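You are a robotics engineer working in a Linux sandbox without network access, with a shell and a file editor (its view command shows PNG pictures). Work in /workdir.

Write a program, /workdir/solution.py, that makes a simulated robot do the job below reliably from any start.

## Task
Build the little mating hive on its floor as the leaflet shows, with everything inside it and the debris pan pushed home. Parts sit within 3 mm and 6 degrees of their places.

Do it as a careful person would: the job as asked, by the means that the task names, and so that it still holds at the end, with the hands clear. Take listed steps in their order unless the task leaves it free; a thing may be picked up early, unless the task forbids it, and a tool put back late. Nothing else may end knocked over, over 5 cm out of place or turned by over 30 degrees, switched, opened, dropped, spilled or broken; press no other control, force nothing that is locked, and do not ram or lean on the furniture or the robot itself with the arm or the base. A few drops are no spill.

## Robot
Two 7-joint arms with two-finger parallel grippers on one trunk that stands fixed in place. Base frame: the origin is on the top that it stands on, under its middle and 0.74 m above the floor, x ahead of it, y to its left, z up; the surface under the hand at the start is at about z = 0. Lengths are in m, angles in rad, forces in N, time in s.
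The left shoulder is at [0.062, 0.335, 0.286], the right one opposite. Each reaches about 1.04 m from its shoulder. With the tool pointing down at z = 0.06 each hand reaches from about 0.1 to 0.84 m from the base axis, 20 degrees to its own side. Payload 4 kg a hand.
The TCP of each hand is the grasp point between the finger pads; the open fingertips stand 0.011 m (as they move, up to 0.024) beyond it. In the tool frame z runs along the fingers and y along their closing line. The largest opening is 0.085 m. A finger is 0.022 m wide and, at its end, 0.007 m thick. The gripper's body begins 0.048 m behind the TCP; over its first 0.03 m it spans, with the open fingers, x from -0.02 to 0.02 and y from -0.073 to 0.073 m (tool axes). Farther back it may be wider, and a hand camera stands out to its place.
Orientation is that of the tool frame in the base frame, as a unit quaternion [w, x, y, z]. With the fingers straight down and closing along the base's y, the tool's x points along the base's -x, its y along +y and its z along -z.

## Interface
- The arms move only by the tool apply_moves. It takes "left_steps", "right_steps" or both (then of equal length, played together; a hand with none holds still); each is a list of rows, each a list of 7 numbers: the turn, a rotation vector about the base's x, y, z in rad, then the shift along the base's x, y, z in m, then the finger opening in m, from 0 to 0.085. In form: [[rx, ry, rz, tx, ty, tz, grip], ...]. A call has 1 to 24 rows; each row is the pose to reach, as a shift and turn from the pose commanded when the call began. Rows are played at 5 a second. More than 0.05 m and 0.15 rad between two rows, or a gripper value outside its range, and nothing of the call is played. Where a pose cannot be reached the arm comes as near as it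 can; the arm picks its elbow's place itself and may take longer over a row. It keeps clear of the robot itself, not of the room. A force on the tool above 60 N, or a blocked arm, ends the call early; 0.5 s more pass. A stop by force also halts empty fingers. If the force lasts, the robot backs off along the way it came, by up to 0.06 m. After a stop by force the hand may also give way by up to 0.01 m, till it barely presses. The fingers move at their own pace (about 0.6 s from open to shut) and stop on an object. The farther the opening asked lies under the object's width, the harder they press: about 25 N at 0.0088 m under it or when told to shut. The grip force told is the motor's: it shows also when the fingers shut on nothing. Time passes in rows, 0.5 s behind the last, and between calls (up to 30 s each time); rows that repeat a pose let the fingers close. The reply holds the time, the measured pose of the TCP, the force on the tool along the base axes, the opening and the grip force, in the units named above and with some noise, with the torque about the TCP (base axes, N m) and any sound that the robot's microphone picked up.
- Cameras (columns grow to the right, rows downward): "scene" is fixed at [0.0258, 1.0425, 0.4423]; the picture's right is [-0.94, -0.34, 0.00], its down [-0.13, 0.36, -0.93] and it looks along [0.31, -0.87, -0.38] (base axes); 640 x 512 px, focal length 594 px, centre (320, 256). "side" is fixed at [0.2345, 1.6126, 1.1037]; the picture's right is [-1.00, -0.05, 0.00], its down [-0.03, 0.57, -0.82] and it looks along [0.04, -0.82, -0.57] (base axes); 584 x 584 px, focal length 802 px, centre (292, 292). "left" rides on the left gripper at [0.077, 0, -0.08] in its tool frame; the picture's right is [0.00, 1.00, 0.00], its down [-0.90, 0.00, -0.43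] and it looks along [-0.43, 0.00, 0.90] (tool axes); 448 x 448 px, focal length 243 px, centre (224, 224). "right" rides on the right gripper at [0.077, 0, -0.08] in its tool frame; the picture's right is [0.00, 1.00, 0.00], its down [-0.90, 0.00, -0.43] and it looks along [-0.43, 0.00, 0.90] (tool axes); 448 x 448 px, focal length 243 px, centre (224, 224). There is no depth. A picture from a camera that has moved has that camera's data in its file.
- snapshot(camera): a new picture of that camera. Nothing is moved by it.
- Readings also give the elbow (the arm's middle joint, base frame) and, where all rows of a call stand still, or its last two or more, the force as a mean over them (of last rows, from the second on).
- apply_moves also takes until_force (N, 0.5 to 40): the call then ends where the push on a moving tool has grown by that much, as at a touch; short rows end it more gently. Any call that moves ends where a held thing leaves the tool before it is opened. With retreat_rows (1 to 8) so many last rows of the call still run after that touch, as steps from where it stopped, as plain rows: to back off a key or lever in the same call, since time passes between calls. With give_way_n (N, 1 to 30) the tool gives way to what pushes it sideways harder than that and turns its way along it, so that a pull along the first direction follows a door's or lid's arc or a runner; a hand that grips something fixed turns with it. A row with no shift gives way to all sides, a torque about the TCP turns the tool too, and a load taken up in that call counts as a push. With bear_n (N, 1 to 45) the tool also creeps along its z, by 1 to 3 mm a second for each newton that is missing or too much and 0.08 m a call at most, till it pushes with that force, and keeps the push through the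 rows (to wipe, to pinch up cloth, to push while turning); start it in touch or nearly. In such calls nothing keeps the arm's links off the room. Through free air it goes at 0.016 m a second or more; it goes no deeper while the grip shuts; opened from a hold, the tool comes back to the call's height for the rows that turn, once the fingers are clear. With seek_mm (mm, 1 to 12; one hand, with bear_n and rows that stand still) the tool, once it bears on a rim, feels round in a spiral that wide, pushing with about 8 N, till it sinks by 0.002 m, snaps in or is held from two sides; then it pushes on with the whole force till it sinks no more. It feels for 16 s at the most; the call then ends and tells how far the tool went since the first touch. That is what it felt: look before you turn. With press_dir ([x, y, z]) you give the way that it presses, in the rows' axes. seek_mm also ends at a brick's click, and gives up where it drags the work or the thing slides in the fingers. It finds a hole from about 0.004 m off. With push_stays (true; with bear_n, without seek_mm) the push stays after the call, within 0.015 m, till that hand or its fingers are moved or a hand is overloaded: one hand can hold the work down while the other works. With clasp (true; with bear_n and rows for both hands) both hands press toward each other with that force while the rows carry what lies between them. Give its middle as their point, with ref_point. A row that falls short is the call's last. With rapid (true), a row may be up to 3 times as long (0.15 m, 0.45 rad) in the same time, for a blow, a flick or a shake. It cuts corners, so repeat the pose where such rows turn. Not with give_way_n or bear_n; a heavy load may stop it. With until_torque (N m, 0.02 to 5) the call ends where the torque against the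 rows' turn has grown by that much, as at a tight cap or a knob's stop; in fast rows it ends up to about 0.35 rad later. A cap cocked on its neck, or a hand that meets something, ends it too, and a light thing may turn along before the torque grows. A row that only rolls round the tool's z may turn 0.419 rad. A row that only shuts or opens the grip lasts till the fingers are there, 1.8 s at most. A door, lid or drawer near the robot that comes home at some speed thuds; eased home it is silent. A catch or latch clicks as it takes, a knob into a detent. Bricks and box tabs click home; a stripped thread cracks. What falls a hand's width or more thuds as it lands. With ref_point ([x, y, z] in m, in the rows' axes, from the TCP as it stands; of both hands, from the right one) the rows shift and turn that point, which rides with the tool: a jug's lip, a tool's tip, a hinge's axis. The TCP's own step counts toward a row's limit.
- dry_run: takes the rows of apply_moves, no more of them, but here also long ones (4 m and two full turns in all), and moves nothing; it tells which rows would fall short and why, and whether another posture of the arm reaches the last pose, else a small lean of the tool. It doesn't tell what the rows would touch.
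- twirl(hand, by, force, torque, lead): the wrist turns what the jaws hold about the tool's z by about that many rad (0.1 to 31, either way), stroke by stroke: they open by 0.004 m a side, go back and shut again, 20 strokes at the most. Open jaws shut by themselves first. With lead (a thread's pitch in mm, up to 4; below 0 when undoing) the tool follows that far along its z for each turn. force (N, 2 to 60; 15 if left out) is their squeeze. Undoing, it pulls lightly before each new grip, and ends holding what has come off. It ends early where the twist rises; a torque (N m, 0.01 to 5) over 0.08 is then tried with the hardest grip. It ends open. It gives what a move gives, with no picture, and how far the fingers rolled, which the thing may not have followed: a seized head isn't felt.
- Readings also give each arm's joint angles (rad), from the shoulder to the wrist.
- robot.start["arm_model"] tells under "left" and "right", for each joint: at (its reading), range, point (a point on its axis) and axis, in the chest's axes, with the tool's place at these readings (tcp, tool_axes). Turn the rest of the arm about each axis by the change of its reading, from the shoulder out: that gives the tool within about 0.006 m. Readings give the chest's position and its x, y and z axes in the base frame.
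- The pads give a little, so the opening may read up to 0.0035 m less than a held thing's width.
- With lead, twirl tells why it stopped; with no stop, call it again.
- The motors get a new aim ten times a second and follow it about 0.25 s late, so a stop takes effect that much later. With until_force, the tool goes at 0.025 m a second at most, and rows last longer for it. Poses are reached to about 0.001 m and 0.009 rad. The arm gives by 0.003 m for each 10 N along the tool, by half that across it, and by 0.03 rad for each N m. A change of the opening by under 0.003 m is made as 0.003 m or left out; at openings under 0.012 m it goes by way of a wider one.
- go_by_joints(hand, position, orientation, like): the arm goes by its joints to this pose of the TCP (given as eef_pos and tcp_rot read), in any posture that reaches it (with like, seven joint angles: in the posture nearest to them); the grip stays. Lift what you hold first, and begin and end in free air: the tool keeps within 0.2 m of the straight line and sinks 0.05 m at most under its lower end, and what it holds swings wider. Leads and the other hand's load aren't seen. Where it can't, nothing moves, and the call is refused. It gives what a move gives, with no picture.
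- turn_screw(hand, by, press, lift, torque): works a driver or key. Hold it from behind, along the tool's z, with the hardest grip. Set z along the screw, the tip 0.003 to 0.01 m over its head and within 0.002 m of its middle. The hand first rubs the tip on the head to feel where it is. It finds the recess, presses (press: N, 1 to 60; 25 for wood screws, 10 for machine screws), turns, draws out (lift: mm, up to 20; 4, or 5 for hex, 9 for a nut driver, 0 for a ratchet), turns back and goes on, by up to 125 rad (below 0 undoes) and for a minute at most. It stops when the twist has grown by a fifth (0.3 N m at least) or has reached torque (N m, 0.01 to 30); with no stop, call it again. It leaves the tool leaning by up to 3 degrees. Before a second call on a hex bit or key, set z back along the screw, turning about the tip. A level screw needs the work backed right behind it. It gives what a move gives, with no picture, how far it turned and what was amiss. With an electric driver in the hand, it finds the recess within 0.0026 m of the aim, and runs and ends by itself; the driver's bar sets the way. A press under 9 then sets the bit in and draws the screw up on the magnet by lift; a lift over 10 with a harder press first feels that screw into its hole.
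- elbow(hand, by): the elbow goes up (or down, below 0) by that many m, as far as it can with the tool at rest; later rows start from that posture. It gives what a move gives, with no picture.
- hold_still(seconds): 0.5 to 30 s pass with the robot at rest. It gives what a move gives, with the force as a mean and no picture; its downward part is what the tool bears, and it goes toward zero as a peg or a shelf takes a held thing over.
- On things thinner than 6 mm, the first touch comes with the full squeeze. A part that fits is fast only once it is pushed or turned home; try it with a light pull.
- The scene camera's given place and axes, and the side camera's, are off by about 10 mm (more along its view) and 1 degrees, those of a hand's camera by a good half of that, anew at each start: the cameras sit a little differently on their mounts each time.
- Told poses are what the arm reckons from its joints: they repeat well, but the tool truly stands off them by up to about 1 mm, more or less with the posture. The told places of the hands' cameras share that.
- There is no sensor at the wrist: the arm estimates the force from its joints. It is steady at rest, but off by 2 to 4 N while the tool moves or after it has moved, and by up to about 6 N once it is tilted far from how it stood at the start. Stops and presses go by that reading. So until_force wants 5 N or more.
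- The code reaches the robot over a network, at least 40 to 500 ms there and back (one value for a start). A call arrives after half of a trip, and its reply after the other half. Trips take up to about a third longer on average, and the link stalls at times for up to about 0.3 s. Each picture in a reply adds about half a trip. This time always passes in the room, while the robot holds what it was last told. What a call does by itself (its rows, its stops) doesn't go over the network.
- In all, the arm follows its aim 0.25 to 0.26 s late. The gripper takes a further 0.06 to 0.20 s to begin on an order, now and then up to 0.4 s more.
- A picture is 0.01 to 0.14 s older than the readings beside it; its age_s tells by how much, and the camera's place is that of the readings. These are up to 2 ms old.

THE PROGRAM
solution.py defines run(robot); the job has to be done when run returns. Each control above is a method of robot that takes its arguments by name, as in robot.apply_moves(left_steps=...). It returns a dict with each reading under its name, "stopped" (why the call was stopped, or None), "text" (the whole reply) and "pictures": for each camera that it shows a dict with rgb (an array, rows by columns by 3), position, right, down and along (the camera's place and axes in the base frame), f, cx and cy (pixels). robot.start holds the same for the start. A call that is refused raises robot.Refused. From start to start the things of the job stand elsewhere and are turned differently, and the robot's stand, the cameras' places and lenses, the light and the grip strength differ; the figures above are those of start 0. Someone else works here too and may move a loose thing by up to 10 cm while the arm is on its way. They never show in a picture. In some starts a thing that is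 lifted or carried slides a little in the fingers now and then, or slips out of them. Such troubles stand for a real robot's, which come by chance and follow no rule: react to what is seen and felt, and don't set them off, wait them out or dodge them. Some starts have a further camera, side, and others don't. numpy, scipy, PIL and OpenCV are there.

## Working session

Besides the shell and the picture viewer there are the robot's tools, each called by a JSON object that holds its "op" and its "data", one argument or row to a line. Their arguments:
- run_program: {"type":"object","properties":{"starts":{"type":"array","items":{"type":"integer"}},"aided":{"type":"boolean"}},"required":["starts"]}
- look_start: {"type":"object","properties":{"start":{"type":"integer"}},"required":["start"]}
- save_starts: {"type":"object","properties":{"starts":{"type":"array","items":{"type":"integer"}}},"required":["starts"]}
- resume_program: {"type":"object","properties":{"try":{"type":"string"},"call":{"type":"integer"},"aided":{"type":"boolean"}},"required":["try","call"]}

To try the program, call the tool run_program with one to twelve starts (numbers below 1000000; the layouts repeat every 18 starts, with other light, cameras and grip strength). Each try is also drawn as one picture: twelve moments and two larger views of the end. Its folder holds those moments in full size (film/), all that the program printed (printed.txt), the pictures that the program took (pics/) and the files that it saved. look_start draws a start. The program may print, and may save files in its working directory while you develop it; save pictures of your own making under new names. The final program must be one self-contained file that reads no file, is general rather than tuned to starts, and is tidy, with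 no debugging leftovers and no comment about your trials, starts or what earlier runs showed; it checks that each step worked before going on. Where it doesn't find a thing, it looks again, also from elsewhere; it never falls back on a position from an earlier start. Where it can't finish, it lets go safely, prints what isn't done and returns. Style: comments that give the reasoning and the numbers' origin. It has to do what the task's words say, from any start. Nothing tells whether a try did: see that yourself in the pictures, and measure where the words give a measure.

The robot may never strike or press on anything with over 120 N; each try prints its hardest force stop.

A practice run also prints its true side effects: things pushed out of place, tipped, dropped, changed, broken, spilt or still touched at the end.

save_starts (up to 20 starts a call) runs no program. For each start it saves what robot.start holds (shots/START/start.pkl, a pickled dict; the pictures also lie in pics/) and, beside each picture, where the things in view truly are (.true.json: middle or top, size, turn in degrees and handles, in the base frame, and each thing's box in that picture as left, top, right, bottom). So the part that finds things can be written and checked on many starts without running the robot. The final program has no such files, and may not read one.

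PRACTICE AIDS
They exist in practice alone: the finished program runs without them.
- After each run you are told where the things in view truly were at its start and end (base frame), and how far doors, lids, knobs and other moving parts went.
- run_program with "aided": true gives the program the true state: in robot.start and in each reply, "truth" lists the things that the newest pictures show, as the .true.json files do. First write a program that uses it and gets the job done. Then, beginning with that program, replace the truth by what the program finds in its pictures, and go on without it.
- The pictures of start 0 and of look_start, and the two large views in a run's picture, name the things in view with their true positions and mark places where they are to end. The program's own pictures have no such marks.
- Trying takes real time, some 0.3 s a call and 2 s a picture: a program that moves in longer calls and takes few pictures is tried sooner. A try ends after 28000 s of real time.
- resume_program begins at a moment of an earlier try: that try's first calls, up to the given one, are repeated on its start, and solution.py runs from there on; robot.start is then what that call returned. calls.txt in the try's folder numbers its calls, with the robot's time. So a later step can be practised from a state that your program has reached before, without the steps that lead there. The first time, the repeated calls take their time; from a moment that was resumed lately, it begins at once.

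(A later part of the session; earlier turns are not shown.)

```bash
cd /workdir && cat dev/fall.py dev/tail.py dev/hook.py dev/ed.py dev/mk.sh; cat dev/off.py; cat /tmp/h.py; ls; ls tries 2>/dev/null | tail -30
```

```text
"""readings round each 'left the tool' stop"""
exec(open('/workdir/dev/off.py').read())
for run in sys.argv[1:]:
    R=records(run)
    for n,(name,kw,r) in enumerate(R):
        if isinstance(r,dict) and 'left the tool' in (r.get('stopped') or ''):
            h='left' if '(left' in r['stopped'] else 'right'; print('==',run,n,h)
            for k in range(n-7,n+1):
                r=R[k][2]
                if h+'_eef_pos' in r: print(k,R[k][0][:6],r['time_s'],r[h+'_eef_pos'],r[h+'_finger_gap'],r[h+'_grasp_force'],np.round(R[k][1].get('position',[]),2) if R[k][1].get('hand')==h else '')
def _which(robot):
    for L in range(18):
        st = pickle.load(open('/workdir/shots/%d/start.pkl' % L, 'rb'))
        if np.allclose(st['left_eef_pos'] + st['right_eef_pos'], list(robot.start['left_eef_pos']) + list(robot.start['right_eef_pos']), atol=2e-3): return L
def _drops(job, r, seed):
    """drop parts on their way and take pictures of them"""
    rng = np.random.default_rng(seed); rig, world = job.rig, job.world
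    for k in [1, 3, 4, 5, 7, 9, 8, 2, 13, 10, 6, 12, 14, 0]:
        step = STEPS[k]
        try:
            parts = [p for p in job.unplaced(step.shape) if p in world.scene]
            part = parts[0]
            if step.on is not FLOOR: step = set_down(part, flat(0.35, 0))
            tr = best_transfer(rig, part, job.ways(step), job.takes(part)); hand = tr.hand
            job.take(part, tr)
            rig.make_way(hand, tr.give.postures)
            route = rig.space(hand).route(hand.q, tr.give.postures[-1], 0.45)
            rig.swing(hand, hand.q + (route[0] - hand.q) * rng.uniform(0.03, 1) ** 2 * 0.8)
            NOTE('DROP', part.name, part.T)
            hand.hand_over(None); rig.jaws(hand, min(WIDE, hand.gap + rng.choice([0.004, 0.012]))); rig.jaws(hand, WIDE); world.forget(part)
            rig.line(hand, shifted(hand.aim, 0.03 * EZ))
            place = part.middle() * [1, 1, 0] + 0.03 * EZ; points = place + 0.06 * np.array([[1, 1, 0], [1, -1, 0], [-1, 1, 0], [-1, -1, 0]])
            views = []
            world.scene.append(slab(140))
            for i in range(4):
                sights = unit(np.reshape([view.T[:3, 3] - place for view in views], (-1, 3)))
                v = rig.look(points + 0.12 * EZ, 0.2, None, lambda d: 3 * ((d @ sights.T).clip(0) ** 4).sum(1) + 2 * abs(d[:, 2] - 0.8))
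                if v: views.append(v); NOTE('truth', [t for t in r.truth if t.get('tilt', 0) > 3 or math.dist(t['centre'], place) < 0.1])
            world.scene.pop()
            save_job((job, [v.n for v in views], part, None), 'd_%d.pkl' % r.n)
            # keep clear of whatever lies about
            for t in r.truth:
                if t.get('tilt', 0) > 3 and not any(x.name == 'junk' and math.dist(x.T[:2, 3], t['centre'][:2]) < 0.01 for x in world.scene):
                    world.scene.append(Thing('junk', Shape(rod(0, 0, 3, (0, t['foot_top_z'][1] * 1000), PLAIN), spacing=1.0), flat(*t['centre'][:2])))
        except Exception as e:
            NOTE('SKIP', k, traceback.format_exc()[-300:])
            world.scene = [t for t in world.scene if t.name != 'unseen']
            h = job.holder()
            if h: p = h.load; job.let_go(h, WIDE, None); world.forget(p)
def run(robot):
    cfg = eval(open('/workdir/dev/cfg.txt').read())
    resumed = robot.start.get('time_s', 0) > 0
    L = None if resumed else _which(robot)
    r = begin(robot, cfg['call'] if resumed else 0)
    NOTE('cwd', os.getcwd(), 'layout', L)
    try:
        if resumed:
            job = load_job('/workdir/runs/%s/ck_%d.pkl' % (cfg['try'], cfg['call']), r)
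            for h in job.rig.hands: h.read(robot.start)
        else:
            job = Job(r); job.persist(job.survey)
            for t in job.world.scene: NOTE('is', t.name, t.T)
            for h in job.rig.hands: NOTE(h.name, h.camera.error * 1000)
            checkpoint(job, 'survey')
        if L in cfg.get('drops', []):
            return _drops(job, r, L)
        for step in STEPS[len(job.built):cfg.get('upto', 15)]:
            job.persist(job.place_pan) if step.shape is PAN else job.persist(job.place, step)
            checkpoint(job, 'after ' + job.built[-1].name)
        print('DONE', len(job.built))
    except Exception as e:
        NOTE(traceback.format_exc()); print('FAILED', e)
        save_job(job, 'fail.pkl')
    try: job.stand_back()
    except Exception as e: NOTE(traceback.format_exc())

# ======== development hooks (not part of the final program) ========
import pickle, time, os, sys, io, traceback
np.set_printoptions(precision=4, suppress=True, linewidth=200)
_F = None
def NOTE(*a):
    def f(x):
        if isinstance(x, np.ndarray) and x.shape == (4, 4): return '<%.1f %.1f %.1f yaw %.2f tilt %.2f>' % (*(x[:3, 3] * 1000), np.degrees(yaw_of(x)), np.degrees(np.arccos(min(1, abs(x[2, 2])))))
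        if isinstance(x, (float, np.floating)): return '%.3g' % x
        return str(x)
    if _F: _F.write('[%d] ' % _R.n + ' '.join(f(x) for x in a) + '\n'); _F.flush()
class Rec:
    def __init__(s, r, n=0):
        s.r = r; s.start = r.start; s.Refused = r.Refused; s.n = n; s.truth = {}; s.f = open('rec.pkl', 'wb')
        s.dump(('start', {}, {k: v for k, v in r.start.items() if k != 'pictures'}))
    def dump(s, x):
        if s.f: pickle.dump(x, s.f); s.f.flush()
    def __getattr__(s, name):
        def call(**kw):
            s.n += 1
            try: rep = getattr(s.r, name)(**kw)
            except s.Refused as e:
                s.n -= 1; NOTE('REFUSED', name, e, kw if name == 'go_by_joints' else ''); raise
            s.dump((name, kw, {**rep, 'pictures': {c: {k: v for k, v in p.items() if k != 'rgb'} for c, p in rep.get('pictures', {}).items()}}))
            if rep.get('stopped'): NOTE('stopped', name, rep['stopped'])
            if 'truth' in rep: s.truth = rep['truth']
            s.last = rep
            return rep
        return call
_SHAPES = {k: v for k, v in list(globals().items()) if isinstance(v, Shape)}
def save_job(job, name):
    class P(pickle.Pickler):
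        def persistent_id(s, o):
            if isinstance(o, Rec): return 'robot'
            if isinstance(o, Shape):
                for k, v in _SHAPES.items():
                    if v is o: return k
            if isinstance(o, type) and globals().get(o.__name__) is o: return o.__name__
    with open(name, 'wb') as f: P(f).dump(job)
def load_job(name, robot):
    class U(pickle.Unpickler):
        def persistent_load(s, k): return robot if k == 'robot' else globals()[k]
    return U(open(name, 'rb')).load()
def checkpoint(job, tag):
    NOTE('CHECKPOINT', tag, 'cpu %.0f' % time.process_time(), 'wall %.0f' % (time.time() - _T0)); save_job(job, 'ck_%d.pkl' % _R.n)
def begin(robot, n=0):
    global _F, _R, _T0
    _F = open('notes.txt', 'w'); _R = Rec(robot, n); _T0 = time.time()
    return _R
def _wrap():
    m, p, l = Job.measure, Rig.picture, Job.locate
    def picture(s, hand):
        v = p(s, hand); v.n = _R.n; return v
    def measure(s, views, part, host=GROUND, *a):
        if _F: save_job((s, [v.n for v in views], part, None if host is GROUND else host), 'm_%d.pkl' % _R.n)
        return m(s, views, part, host, *a)
    def locate(s, hand, part):
        if _F: save_job((s, [_R.n + 2], part, None), 'l_%d.pkl' % (_R.n + 2))
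        return l(s, hand, part)
    Job.measure, Rig.picture, Job.locate = measure, picture, locate
_wrap()
def sub(f,a,b):
    f='/workdir/src/'+[x for x in __import__('os').listdir('/workdir/src') if x[0]==f][0]
    s=open(f).read(); assert s.count(a)==1,(f,s.count(a),a); open(f,'w').write(s.replace(a,b))
#!/bin/bash
# usage: mk.sh tail.py  -> solution.py = src + hooks + tail
cd /workdir; cat src/*.py dev/hook.py "$@" > solution.py; python3 -m py_compile solution.py && wc -l solution.py
"""offline helpers on top of the src modules"""
import sys,glob,pickle,time,os
os.environ['OMP_NUM_THREADS']='1'
for f in sorted(glob.glob('/workdir/src/*.py')): exec(compile(open(f).read(),f,'exec'))
sys.path.insert(0,'/workdir/dev')
from layouts import things as true_things
np.set_printoptions(precision=4,suppress=True,linewidth=200)
SH={'hive floor':(FLOOR,(16.5,0)),'debris pan':(PAN,(0,13.5)),'notched side wall':(SIDE_WALL,(0,0)),'entrance wall':(ENTRANCE_WALL,(0,0)),'end wall':(END_WALL,(0,0)),'wax frame':(FRAME,(0,0)),'queen excluder':(EXCLUDER,(0,0)),'feeder':(FEEDER,(0,0)),'bee candy':(CANDY,(0,0)),'crown board':(CROWN,(0,0)),'queen cell':(CELL,(0,0)),'entrance block':(BLOCK,(0,0)),'hive roof':(ROOF,(0,0))}
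def from_truth(ts):
    out=[]
    for t in ts:
        sh,o=SH[t['name']]; z=t['foot_top_z'][0]
        out.append(Thing(t['name'],sh,flat(*t['centre'][:2],np.radians(t['yaw']),z)@pose((o[0]*MM,o[1]*MM,0))))
    return out
def overlay(v,scene,sc=2,box=None,mask=True,only=None):
    im=cv2.resize(v.rgb,None,fx=sc,fy=sc,interpolation=cv2.INTER_CUBIC); im=(255*(im/255.)**0.75).astype(np.uint8)
    if mask:
        m=cv2.resize((v.robot<9).astype(np.uint8),None,fx=sc,fy=sc,interpolation=cv2.INTER_NEAREST)
        im[(m-cv2.erode(m,np.ones((3,3))))>0]=(255,0,255)
    for t in (only or scene):
        e=v.edges_of(t,scene); p=v.pixels(carry(inverse(v.T)@t.T,e[:,:3]))
        for q in p: cv2.circle(im,tuple(int(round(x)) for x in (q+.5)*sc-.5),0 if sc<3 else 1,(0,255,255),-1)
    if box: im=im[box[1]*sc:box[3]*sc,box[0]*sc:box[2]*sc]
    return im
def save(ims,cols=2,name='/tmp/s.png'):
    h=max(i.shape[0] for i in ims); w=max(i.shape[1] for i in ims); rows=(len(ims)+cols-1)//cols
    W=np.zeros((rows*(h+4),cols*(w+4),3),np.uint8)
    for k,i in enumerate(ims): y,x=(k//cols)*(h+4),(k%cols)*(w+4); W[y:y+i.shape[0],x:x+i.shape[1]]=i
    cv2.imwrite(name,W[...,::-1])
def old_views(path,layout,cams=None):
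    st=pickle.load(open(f'/workdir/shots/{layout}/start.pkl','rb')); arms={h:Arm(st,h) for h in HANDS}
    cams=cams or {h:Camera() for h in HANDS}; out=[]
    for l in pickle.load(open(path,'rb')):
        balls=np.vstack([POLE_BALLS]+[arms[h].balls(np.array(l['last'][h+'_joint angles']),l['last'][h+'_finger_gap'])[0] for h in HANDS])
        v=View(l['pic'],cams[l['hand']],balls); v.tag=l['tag']; v.hand=l['hand']; v.truth=l.get('truth'); v.tool=pose(*l['pose']); out.append(v)
    return out,cams
def groups():
    wr=Thing('wall rack',WALL_RACK,np.eye(4)); fr=Thing('frame rack',FRAME_RACK,np.eye(4))
    return wr,fr
class FakeRobot:
    class Refused(Exception): pass
    def __init__(s,st): s.start=st
ROOMS={}
def true_world(L):
    W=World(); tr=from_truth(true_things(L)); used=[]
    for t in W.things:
        c=[x for x in tr if x.shape is t.shape and x not in used]
        if c and t.on is None: t.T=c[0].T
    W.wall_rack.T=[x for x in tr if x.shape is ENTRANCE_WALL][0].T@flat(0,.066,z=-.008)
    W.frame_rack.T=[x for x in tr if x.shape is EXCLUDER][0].T@flat(-.069,0,z=-.008)
    W.scene=[t for t in W.things if t not in (W.table,W.stand,W.room,W.leaflet)]
    if os.path.exists('/workdir/dev/rooms.pkl'):
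        r=pickle.load(open('/workdir/dev/rooms.pkl','rb')).get(L)
        if r is not None:
            W.room.T=r[0]; W.scene+=[W.room,W.leaflet]
            if r[1] is not None: W.stand.T=r[1]; W.scene.append(W.stand)
    return W,Rig(FakeRobot(pickle.load(open(f'/workdir/shots/{L}/start.pkl','rb'))),W)
class KinRobot:
    """kinematics only"""
    class Refused(Exception): pass
    def __init__(s,st):
        s.start=st; s.arms={h:Arm(st,h) for h in HANDS}; s.q={h:np.array(st[h+'_joint angles']) for h in HANDS}; s.gap={h:.085 for h in HANDS}; s.n=0; s.t=0; s.log=[]; s.width=lambda h:0
    def rep(s):
        r={'stopped':None}; s.n+=1
        for h in HANDS:
            T=s.arms[h].tool(s.q[h]); x,y,z,w=Rotation.from_matrix(T[:3,:3]).as_quat()
            r.update({h+'_eef_pos':T[:3,3].tolist(),h+'_tcp_rot':[w,x,y,z],h+'_joint angles':s.q[h].tolist(),h+'_finger_gap':s.gap[h],h+'_ft_force':[0,0,0],h+'_grasp_force':0})
        return r
    def hold_still(s,seconds): s.t+=seconds; return s.rep()
    def go_by_joints(s,hand,position,orientation,like):
        s.t+=abs(s.q[hand]-like).max()/0.33; s.q[hand]=np.array(like); return s.rep()
    def apply_moves(s,left_steps=None,right_steps=None,**kw):
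        for h,rows in zip(HANDS,(left_steps,right_steps)):
            if rows:
                T0=s.arms[h].tool(s.q[h]); s.t+=len(rows)/5+.5
                for r in rows:
                    g=pose(T0[:3,3]+r[3:6],turn(r[:3])@T0[:3,:3]); q,ok=s.arms[h].settle(s.q[h][None],g[None],10)
                    s.q[h]=q[0].clip(s.arms[h].low,s.arms[h].high); s.gap[h]=max(r[6],s.width(h))
        return s.rep()
def records(run):
    f=open(f'/workdir/runs/{run}/rec.pkl','rb'); out=[]
    while True:
        try: out.append(pickle.load(f))
        except EOFError: return out
def rec_views(run,cams=None):
    R=records(run); st=R[0][2]; arms={h:Arm(st,h) for h in HANDS}; cams=cams or {h:Camera() for h in HANDS}; out=[]; last=st
    files=[f for f in sorted(glob.glob(f'/workdir/runs/{run}/pics/*.png')) if '/000_' not in f]
    for n,(name,kw,rep) in enumerate(R):
        if name=='snapshot':
            h=kw['camera']
            balls=np.vstack([POLE_BALLS]+[arms[k].balls(np.array(last[k+'_joint angles']),min(.085,last[k+'_finger_gap']))[0] for k in HANDS])
            pic=dict(rep['pictures'][h]); pic['rgb']=cv2.imread(files[len(out)])[...,::-1].copy()
            v=View(pic,cams[h],balls); v.hand=h; v.n=n; v.truth=rep.get('truth'); out.append(v)
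            w,x,y,z=last[h+'_tcp_rot']; v.tool=pose(last[h+'_eef_pos'],Rotation.from_quat([x,y,z,w]).as_matrix())
        elif isinstance(rep,dict): last=rep
    return out,cams
def load_ck(run,n=None):
    fs=sorted(glob.glob(f'/workdir/runs/{run}/ck_*.pkl'),key=lambda f:int(f.split('_')[-1][:-4]))
    f=fs[-1] if n is None else f'/workdir/runs/{run}/ck_{n}.pkl'
    class U(pickle.Unpickler):
        def persistent_load(s,k): return None if k=='robot' else globals()[k]
    return U(open(f,'rb')).load()

import json
def pic_views(run,cams):
    out=[]
    for f in sorted(glob.glob(f'/workdir/runs/{run}/pics/*.png')):
        if '/000_' in f: continue
        p=json.load(open(f[:-3]+'json')); p['rgb']=cv2.imread(f)[...,::-1].copy(); h=f[:-4].split('_')[-1]
        T=pose(p['position'],np.array([p['right'],p['down'],p['along']]).T)@inverse(MOUNT)
        v=View(p,cams[h],placed(T,np.vstack([HAND_BALLS,finger_balls(.085)]))); v.hand=h; out.append(v)
    return out
def rectify(v,T,u,w,ur,wr,sc=16,gamma=.6,grid=5):
    """plane through T's origin spanned by local axes u,w; ranges in mm"""
    a=np.arange(ur[0],ur[1],1/sc); b=np.arange(wr[1],wr[0],-1/sc)
    P=(a[None,:,None]*np.array(u)+b[:,None,None]*np.array(w))*MM
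    im=look_up(v.rgb,v.pixels(carry(inverse(v.T)@T,P)),True).astype(float); im=(255*(im/np.percentile(im,97)).clip(0,1)**gamma).astype(np.uint8).copy()
    for x in range(int(np.ceil(ur[0])),ur[1]):
        p=int((x-ur[0])*sc); cv2.line(im,(p,0),(p,12 if x%grid==0 else 5),(0,255,255),1)
        if x%grid==0: cv2.putText(im,str(x),(p-8,24),0,.4,(0,255,255),1)
    for z in range(int(np.ceil(wr[0])),wr[1]):
        p=int((wr[1]-z)*sc); cv2.line(im,(0,p),(12 if z%grid==0 else 5,p),(0,255,255),1); cv2.line(im,(im.shape[1]-6,p),(im.shape[1],p),(0,255,255),1)
        if z%grid==0: cv2.putText(im,str(z),(14,p+4),0,.4,(0,255,255),1)
    return im
def first_call(run):
    return sum(1 for l in open(f'/workdir/runs/{run}/calls.txt') if l[0].isdigit())-(sum(isinstance(r[2],dict) for r in records(run))-1)
def loadp(f):
    class U(pickle.Unpickler):
        def persistent_load(s,k): return None if k=='robot' else globals()[k]
    return U(open(f,'rb')).load()
def moment(run,n,kind='m'):
    """job, views, part, host just before the measure at call n"""
    job,ns,part,host=loadp(f'/workdir/runs/{run}/{kind}_{n}.pkl'); cams={h.name:h.camera for h in job.rig.hands}
    R=records(run); n0=first_call(run); files=[f for f in sorted(glob.glob(f'/workdir/runs/{run}/pics/*.png')) if '/000_' not in f]
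    snaps=[i+n0 for i,r in enumerate(R) if r[0]=='snapshot']; files=files[-len(snaps):]; V=[]
    for k in ns:
        name,kw,rep=R[k-n0]; h=kw['camera']; last=R[k-n0-1][2]
        balls=np.vstack([POLE_BALLS]+[x.arm.balls(np.array(last[x.name+'_joint angles']),min(.085,last[x.name+'_finger_gap']))[0] for x in job.rig.hands])
        pic=dict(rep['pictures'][h]); pic['rgb']=cv2.imread(files[snaps.index(k)])[...,::-1].copy()
        v=View(pic,cams[h],balls); v.hand=h; v.n=k; v.truth=rep.get('truth'); V.append(v)
    return job,V,part,host or GROUND
def fmt(x):
    if isinstance(x,np.ndarray) and x.shape==(4,4): return '<%.1f %.1f %.1f r %.2f %.2f %.2f>'%(*(x[:3,3]*1000),*np.degrees(turn_of(x)))
    if isinstance(x,(float,np.floating)): return '%.3g'%x
    if isinstance(x,(tuple,list,np.ndarray)): return '['+' '.join(fmt(y) for y in x)+']'
    return str(x)
def show(*tags):
    globals()['NOTE']=lambda *a: print(' '.join(fmt(x) for x in a)) if a[0].strip() in tags else None
def around(v,scene,things,sc=4,half=80,at=None,**k):
    p=v.pixels(carry(inverse(v.T),things[0].middle() if at is None else at)).astype(int).clip(half,448-half)
    return overlay(v,scene,sc,box=(p[0]-half,p[1]-half,p[0]+half,p[1]+half),only=things,**k)

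def savep(job,name):
    shapes={k:v for k,v in globals().items() if isinstance(v,Shape)}
    class P(pickle.Pickler):
        def persistent_id(s,o):
            if isinstance(o,(KinRobot,FakeRobot)): return 'robot'
            if isinstance(o,Shape):
                for k,v in shapes.items():
                    if v is o: return k
            if isinstance(o,type) and globals().get(o.__name__) is o: return o.__name__
    with open(name,'wb') as f: P(f).dump(job)
def plan_view(job,extra=(),sc=700):
    """top view of the scene"""
    im=np.full((int(1.5*sc),int(1.8*sc),3),255,np.uint8); P=lambda p:(int((0.9-p[1])*sc),int((1.15-p[0])*sc))
    for t in job.world.scene+[job.world.table]:
        for p in carry(t.T,t.shape.edges[:,:3]): cv2.circle(im,P(p),0,(0,0,0))
        cv2.putText(im,t.name[:9],P(t.middle()),0,.35,(0,0,200))
    for h in job.rig.hands:
        for b in h.balls(True): cv2.circle(im,P(b),int(b[3]*sc),(200,0,0) if h.name=='left' else (0,150,0))
    for b in extra: cv2.circle(im,P(b),int(b[3]*sc),(200,0,200))
    return im
def drops():
    return [(f.split('/')[-2],int(f.split('_')[-1][:-4])) for f in sorted(glob.glob('/workdir/runs/*/d_*.pkl'),key=lambda f:(f.split('/')[-2],int(f.split('_')[-1][:-4])))]
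exec(open('/workdir/dev/off.py').read())
NAMES={v[0]:k for k,v in SH.items()}
ims=[]
for k,(run,n) in enumerate(drops()):
    if k not in eval(sys.argv[1]): continue
    job,V,part,_=moment(run,n,'d'); W=job.world; W.scene=[t for t in W.scene if t.name!='junk']; t0=time.time()
    H=Hunt(V,W.scene,part.shape); P=H.best(part.T,.25); t1=time.time()-t0; opts=[]; part.fix_to(None)
    for part.T in P:
        with on_trial(V):
            fit(V,W.scene+[part],{part:np.repeat([.05,.003],3)},[part],(3,2.5,2,1.5,1.5,1.5)); opts.append((support(V,W.scene+[part],[part]),H.scores(part.T[None],True)[0],part.T))
    s,hs,part.T=max(opts,key=lambda o:o[1])
    tr=[t for v in V for t in v.truth if t['name']==NAMES[part.shape]]; tr=min(tr,key=lambda t:math.dist(t['centre'],part.middle())) if tr else None
    print(k,run[9:],n,part.name,'%.1f %.1f s'%(t1,time.time()-t0),fmt(np.array(s)),fmt(hs),tr and ('err %.1f'%(1000*math.dist(tr['centre'],part.middle())),'tilt',tr['tilt'],round(np.degrees(np.arccos(part.T[2,2])))),flush=True)
    for v in sorted(V,key=lambda v:-v.worth([part]))[:2]: ims.append(around(v,W.scene+[part],[part],2,60 if part.shape.radius<.05 else 110,mask=False)); ims[-1]=cv2.resize(ims[-1],(300,300),interpolation=cv2.INTER_AREA)
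save(ims,6,sys.argv[2])
__pycache__
dev
pics
runs
shots
solution.py
src
start0
```

```bash
cd /workdir && ls runs | tr '\n' ' '; echo; for r in runs/02[01]*; do echo "== $r"; grep -h -E "TROUBLE|left the tool" $r/notes.txt | cut -c1-150 | head -14; done
```

```text
002_start0 003_start0 004_start1 005_start0 005_start19 005_start9 006_start17 007_start17 008_start17 009_start18 009_start19 009_start20 009_start21 009_start22 009_start23 009_start24 009_start25 009_start26 010_start6 011_start1 011_start11 012_start1 012_start11 012_start3 013_start17 014_start17 015_start17 016_start17 017_start0 017_start1 017_start17 018_start1 018_start17 018_start4 019_start1 019_start17 019_start4 020_start0 020_start1 020_start13 020_start5 020_start6 020_start9 021_start0 021_start11 021_start13 021_start2 021_start3 021_start5 021_start6 021_start7 
== runs/020_start0
[79] TROUBLE the debris pan has moved
[212] TROUBLE the robot refused a move (it found no way there; nothing moved)
[212] TROUBLE the robot refused a move (it found no way there; nothing moved)
[238] TROUBLE the candy has to be taken afresh
[573] TROUBLE no hand can bring the frame to its place
[573] TROUBLE no hand can bring the frame to its place
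[573] TROUBLE no hand can bring the frame to its place
[573] TROUBLE no hand can bring the frame to its place
[573] TROUBLE no hand can bring the frame to its place
[573] TROUBLE no hand can bring the frame to its place
[573] TROUBLE no hand can bring the frame to its place
[573] TROUBLE no hand can bring the frame to its place
== runs/020_start1
[139] stopped go_by_joints stopped (right hand): the held thing left the tool; the commanded pose is now the measured one
[139] TROUBLE the right arm was stopped on its way (stopped (right hand): the held thing left the tool; the commanded pose is now the measured one)
[187] TROUBLE not found: feeder
[230] TROUBLE not found: feeder
[271] TROUBLE not found: feeder
[308] TROUBLE not found: feeder
[344] TROUBLE not found: feeder
[382] TROUBLE not found: feeder
[421] TROUBLE not found: feeder
== runs/020_start13
[524] TROUBLE the entrance block isn't where it was let go
[532] TROUBLE no hand can bring the entrance block to its place
[532] TROUBLE no hand can bring the entrance block to its place
[532] TROUBLE no hand can bring the entrance block to its place
[532] TROUBLE no hand can bring the entrance block to its place
[532] TROUBLE no hand can bring the entrance block to its place
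[532] TROUBLE no hand can bring the entrance block to its place
[532] TROUBLE no hand can bring the entrance block to its place
== runs/020_start5
[373] TROUBLE the robot refused a move (it found no way there; nothing moved)
== runs/020_start6
[146] TROUBLE the robot refused a move (it found no way there; nothing moved)
[149] TROUBLE the robot refused a move (it found no way there; nothing moved)
[149] TROUBLE the robot refused a move (it found no way there; nothing moved)
[152] TROUBLE the robot refused a move (it found no way there; nothing moved)
[154] TROUBLE the robot refused a move (it found no way there; nothing moved)
[157] TROUBLE the robot refused a move (it found no way there; nothing moved)
[159] TROUBLE the robot refused a move (it found no way there; nothing moved)
[163] TROUBLE the robot refused a move (it found no way there; nothing moved)
== runs/020_start9
[147] TROUBLE the feeder slid in the jaws
[242] stopped apply_moves stopped in row 5 (right hand): the held thing left the tool; the commanded pose is now the measured one
[242] TROUBLE the end wall didn't come up
[370] stopped go_by_joints stopped (right hand): the held thing left the tool; the commanded pose is now the measured one
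[370] TROUBLE the right arm was stopped on its way (stopped (right hand): the held thing left the tool; the commanded pose is now the measured one)
[419] TROUBLE not found: side wall
[457] TROUBLE not found: side wall
[465] TROUBLE the side wall isn't where it was
[503] TROUBLE not found: side wall
[544] TROUBLE not found: side wall
[580] TROUBLE not found: side wall
[592] TROUBLE no hand can bring the side wall to its place
== runs/021_start0
[58] stopped apply_moves stopped in row 5 (left hand): the held thing left the tool; the commanded pose is now the measured one
[58] TROUBLE the floor didn't come up
[102] TROUBLE the debris pan isn't where it was
[122] stopped go_by_joints stopped (left hand): the held thing left the tool; the commanded pose is now the measured one
[122] TROUBLE the left arm was stopped on its way (stopped (left hand): the held thing left the tool; the commanded pose is now the measured one)
[213] stopped apply_moves stopped in row 1 (right hand): the held thing left the tool; the commanded pose is now the measured one
[213] TROUBLE the feeder didn't come up
[673] stopped go_by_joints stopped (left hand): the held thing left the tool; the commanded pose is now the measured one
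[673] TROUBLE the left arm was stopped on its way (stopped (left hand): the held thing left the tool; the commanded pose is now the measured one)
== runs/021_start11
[384] TROUBLE the side wall sits 3.9 mm and 2 degrees off its place
[575] TROUBLE the entrance block sticks
[595] TROUBLE the entrance block sticks
[601] TROUBLE the entrance block met something on its way
[607] TROUBLE the entrance block met something on its way
[627] TROUBLE the entrance block sticks
[633] TROUBLE the entrance block met something on its way
[639] TROUBLE the entrance block met something on its way
[639] TROUBLE the entrance block can't be brought there as it is held
== runs/021_start13
== runs/021_start2
== runs/021_start3
[157] stopped apply_moves stopped in row 6 (left hand): the held thing left the tool; the commanded pose is now the measured one
[157] TROUBLE the feeder didn't come up
[207] TROUBLE not found: feeder
[247] TROUBLE not found: feeder
[288] TROUBLE not found: feeder
[327] TROUBLE not found: feeder
[365] TROUBLE not found: feeder
[404] TROUBLE not found: feeder
[443] TROUBLE not found: feeder
== runs/021_start5
== runs/021_start6
[140] TROUBLE the debris pan isn't where it was let go
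[198] TROUBLE the feeder has moved
[225] TROUBLE the feeder slid in the jaws
[242] stopped go_by_joints stopped (left hand): the held thing left the tool; the commanded pose is now the measured one
[242] TROUBLE the left arm was stopped on its way (stopped (left hand): the held thing left the tool; the commanded pose is now the measured one)
[286] TROUBLE not found: feeder
[318] TROUBLE not found: feeder
[350] TROUBLE not found: feeder
[386] TROUBLE not found: feeder
[423] TROUBLE not found: feeder
== runs/021_start7
[82] TROUBLE the jaws missed the debris pan
[88] TROUBLE the debris pan has moved
[180] stopped apply_moves stopped in row 5 (left hand): the held thing left the tool; the commanded pose is now the measured one
[180] TROUBLE the feeder didn't come up
[227] TROUBLE not found: feeder
[236] TROUBLE no hand can bring the feeder to its place
[236] TROUBLE no hand can bring the feeder to its place
[236] TROUBLE no hand can bring the feeder to its place
[236] TROUBLE no hand can bring the feeder to its place
[236] TROUBLE no hand can bring the feeder to its place
[236] TROUBLE no hand can bring the feeder to its place
```

View /tmp/s.png

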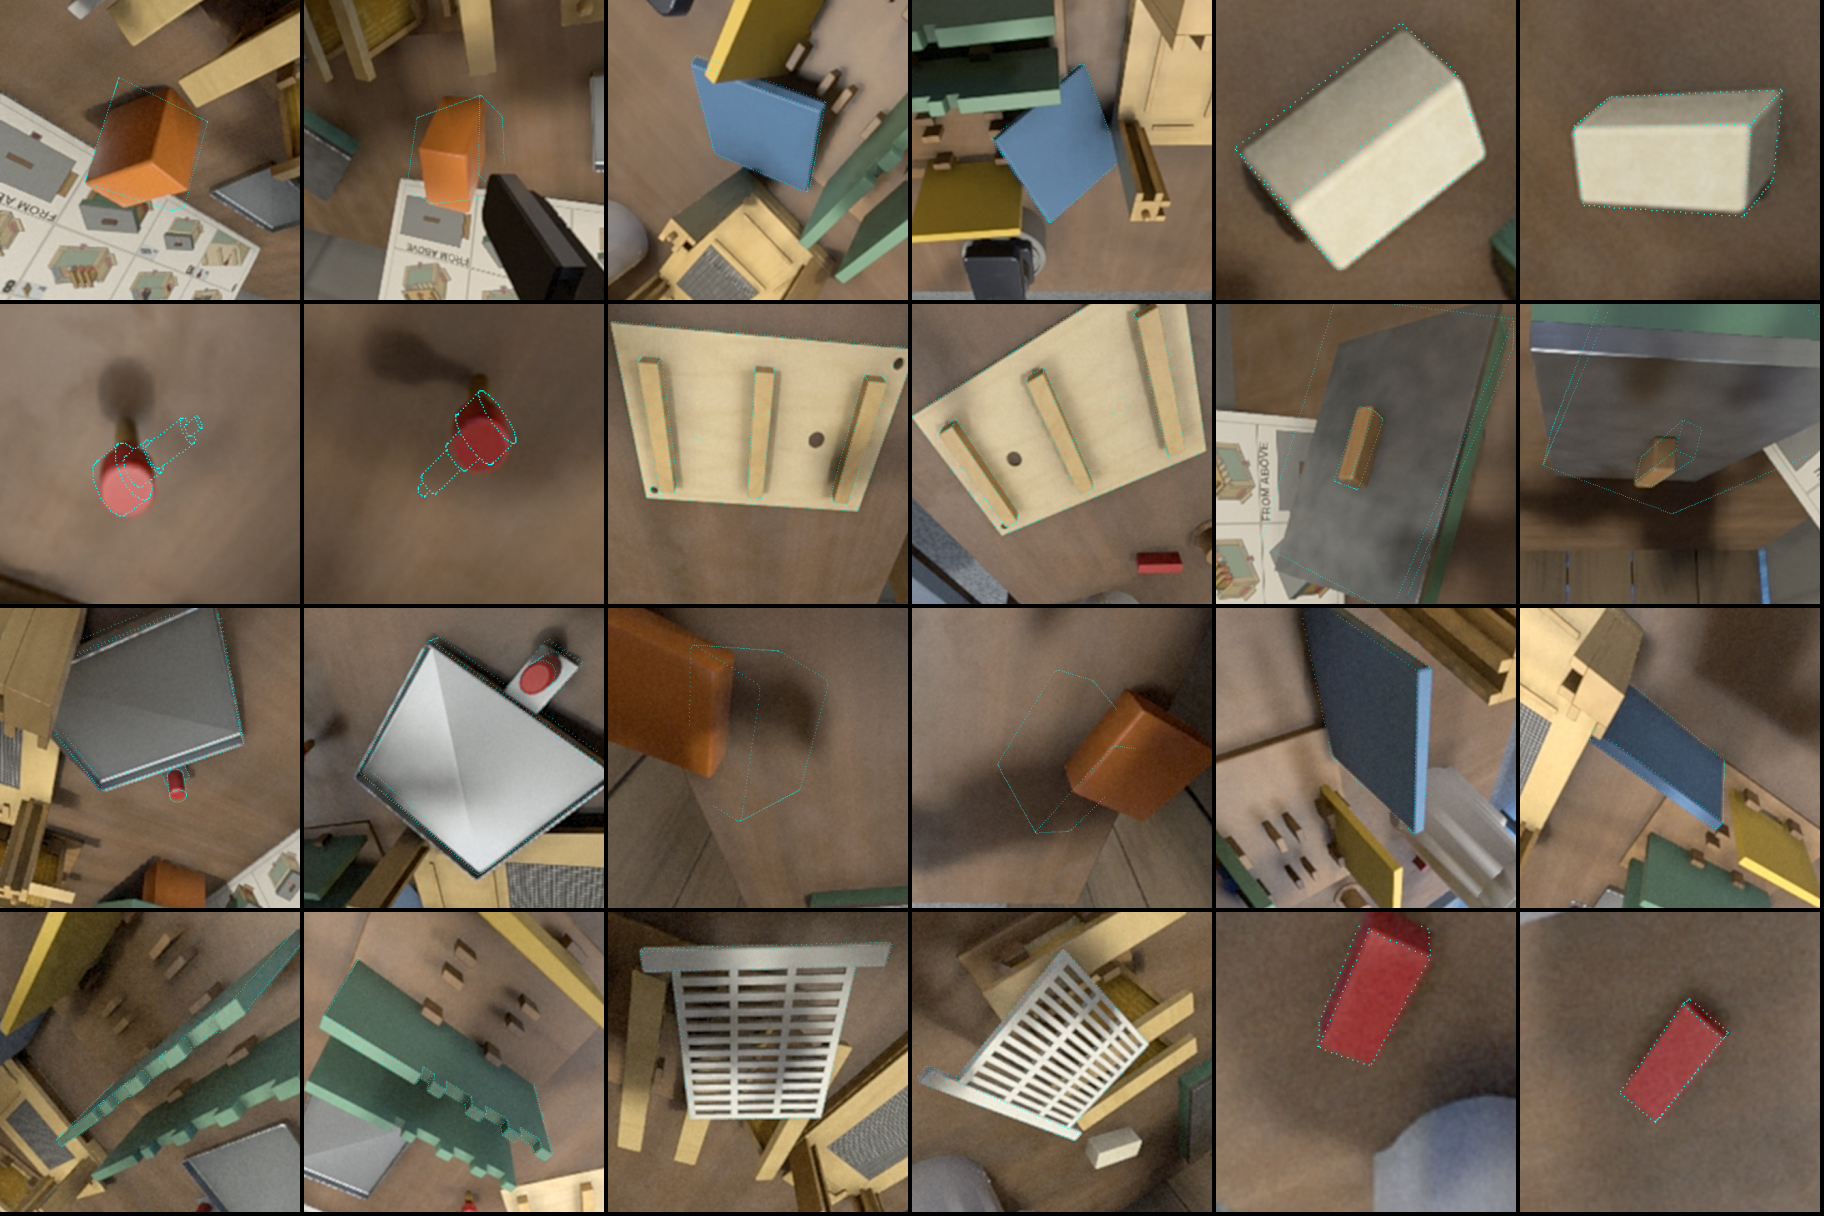

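```bash
cd /workdir && python3 dev/fall.py 021_start3 021_start6 021_start7 020_start1 2>&1 | cut -c1-140; for r in 021_start3 021_start6 021_start7 020_start1 021_start0 020_start9 021_start11 020_start13 020_start5; do echo == $r; grep -h -E "TAKE|lifted" runs/$r/notes.txt | awk '{ if ($2=="TAKE") printf "\n%s %s %s", $1,$3,$4; else printf " -> %s %s", $3,$4 }' | tr '\n' ';' | cut -c1-900; echo; done
```

```text
== 021_start3 157 left
151 apply_ 341.9 [0.7142, 0.0694, 0.1143] 0.0696 0.2 
152 hold_s 343.1 [0.7143, 0.0695, 0.1149] 0.0696 0.1 
154 apply_ 346.2 [0.714, 0.0687, 0.0746] 0.0696 0.1 
155 apply_ 347.8 [0.714, 0.0686, 0.0747] 0.0453 19.6 
156 apply_ 349.4 [0.7145, 0.0687, 0.11] 0.0453 20.0 
157 apply_ 351.4 [0.7138, 0.0685, 0.2247] 0.0357 0.1 
== 021_start6 242 left
236 apply_ 533.4 [0.1415, -0.2174, 0.0743] 0.0694 0.0 
237 apply_ 535.0 [0.1416, -0.2174, 0.0744] 0.0449 31.3 
238 apply_ 536.6 [0.1417, -0.217, 0.109] 0.0449 31.4 
239 apply_ 538.5 [0.1415, -0.2165, 0.2245] 0.0449 31.6 
240 hold_s 539.6 [0.1415, -0.2167, 0.2241] 0.0449 31.1 
242 go_by_ 541.7 [0.1655, -0.2019, 0.2273] 0.0355 0.1 [0.32 0.02 0.23]
== 021_start7 180 left
174 apply_ 400.4 [0.3749, 0.3264, 0.114] 0.0689 0.2 
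175 hold_s 401.6 [0.3749, 0.3264, 0.1143] 0.0689 0.0 
177 apply_ 403.9 [0.3748, 0.3271, 0.0736] 0.0689 0.0 
178 apply_ 405.4 [0.3747, 0.3271, 0.0738] 0.0449 28.1 
179 apply_ 406.9 [0.3748, 0.3271, 0.1093] 0.0449 27.9 
180 apply_ 408.3 [0.3746, 0.3269, 0.1957] 0.0348 0.0 
== 020_start1 139 right
132 apply_ 331.6 [0.4029, -0.1553, 0.0741] 0.0693 0.1 
133 apply_ 333.2 [0.4028, -0.1553, 0.0751] 0.0453 25.2 
134 apply_ 334.8 [0.4028, -0.1549, 0.1101] 0.0453 25.1 
135 apply_ 336.6 [0.4024, -0.155, 0.225] 0.0453 24.4 
136 hold_s 337.7 [0.4023, -0.1547, 0.2245] 0.0453 24.9 
138 go_by_ 340.6 [0.4024, -0.1547, 0.2245] 0.0453 25.2 
139 go_by_ 343.6 [0.4023, -0.1305, 0.2264] 0.0351 0.1 [0.25 0.16 0.23]
== 021_start3
;[42] floor right -> 0.773 0.945;[67] debris pan -> 1.39 0.228;[96] debris pan;[145] feeder left

== 021_start6
;[44] floor right -> 0.738 0.877;[71] debris pan -> 0.651 0.906;[101] debris pan;[140] debris pan;[192] feeder left;[198] feeder left -> 27.7 0.471;[225] feeder left -> 0.754 0.185

== 021_start7
;[43] floor left -> 0.739 0.868;[70] debris pan;[82] debris pan;[88] debris pan -> 0.406 0.495;[119] debris pan;[168] feeder left

== 020_start1
;[44] debris pan -> 1.01 0.843;[72] debris pan;[123] feeder right -> 1.37 0.718

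== 021_start0
;[44] floor left;[67] floor right -> 1.11 1.49;[93] debris pan;[106] debris pan -> 0.0667 0.0716;[128] debris pan -> 0.617 0.345;[158] debris pan;[200] feeder right;[223] feeder right -> 0.253 0.513;[266] candy left -> 1.22 1.16;[317] end wall -> 0.47 0.377;[366] entrance wall -> 0.966 0.165;[412] side wall -> 0.419 0.308;[459] side wall -> 0.321 0.32;[508] excluder right -> 0.887 0.351;[550] entrance block -> 0.799 0.694;[608] frame left -> 0.692 0.563;[657] frame left -> 0.409 0.307;[679] frame left -> 0.639 0.342;[719] frame left -> 0.398 0.101;[766] crown board -> 0.268 0.298;[820] queen cell -> 0.292 1.08;[862] roof right -> 0.486 0.173

== 020_start9
;[42] debris pan -> 1.49 0.653;[73] debris pan;[124] feeder right -> 19.7 0.64;[147] feeder right -> 0.188 0.291;[194] candy right -> 0.542 0.769;[227] end wall;[253] end wall -> 0.328 0.186;[304] entrance wall -> 0.633 0.168;[354] side wall -> 0.458 0.289;[460] side wall

== 021_start11
;[47] debris pan -> 0.497 0.231;[76] debris pan;[126] feeder left -> 0.309 0.425;[195] candy left -> 0.726 1.01;[242] end wall -> 0.276 0.234;[289] entrance wall -> 0.497 0.262;[339] side wall -> 0.549 0.349;[391] side wall -> 0.704 0.0639;[439] side wall -> 0.44 1.11;[489] excluder left -> 0.743 0.503;[539] entrance block -> 1.32 0.84

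== 020_start13
;[43] floor left -> 0.384 0.603;[69] debris pan -> 0.841 0.401;[99] debris pan;[147] feeder right -> 0.181 0.295;[189] candy right -> 0.997 1.16;[238] end wall -> 0.67 0.585;[285] entrance wall -> 0.919 0.073;[334] side wall -> 0.908 0.181;[383] side wall -> 0.731 0.375;[431] excluder right -> 0.271 0.497;[479] entrance block -> 0.217 0.316

== 020_start5
;[43] debris pan -> 0.908 0.443;[75] debris pan;[125] feeder right -> 0.636 0.429;[173] candy left -> 0.644 1.18;[225] end wall -> 0.211 0.132;[275] entrance wall -> 0.353 0.0383;[323] side wall -> 0.587 0.21;[372] side wall;[373] side wall -> 0.282 0.411;[422] excluder right -> 0.774 0.406;[471] entrance block -> 0.42 1.24;[518] frame left -> 1.04 0.542;[564] frame right -> 0.528 0.442;[613] frame left -> 0.801 0.367;[664] crown board -> 0.399 0.129;[705] queen cell -> 0.429 0.918;[750] roof right -> 0.855 0.0739
```

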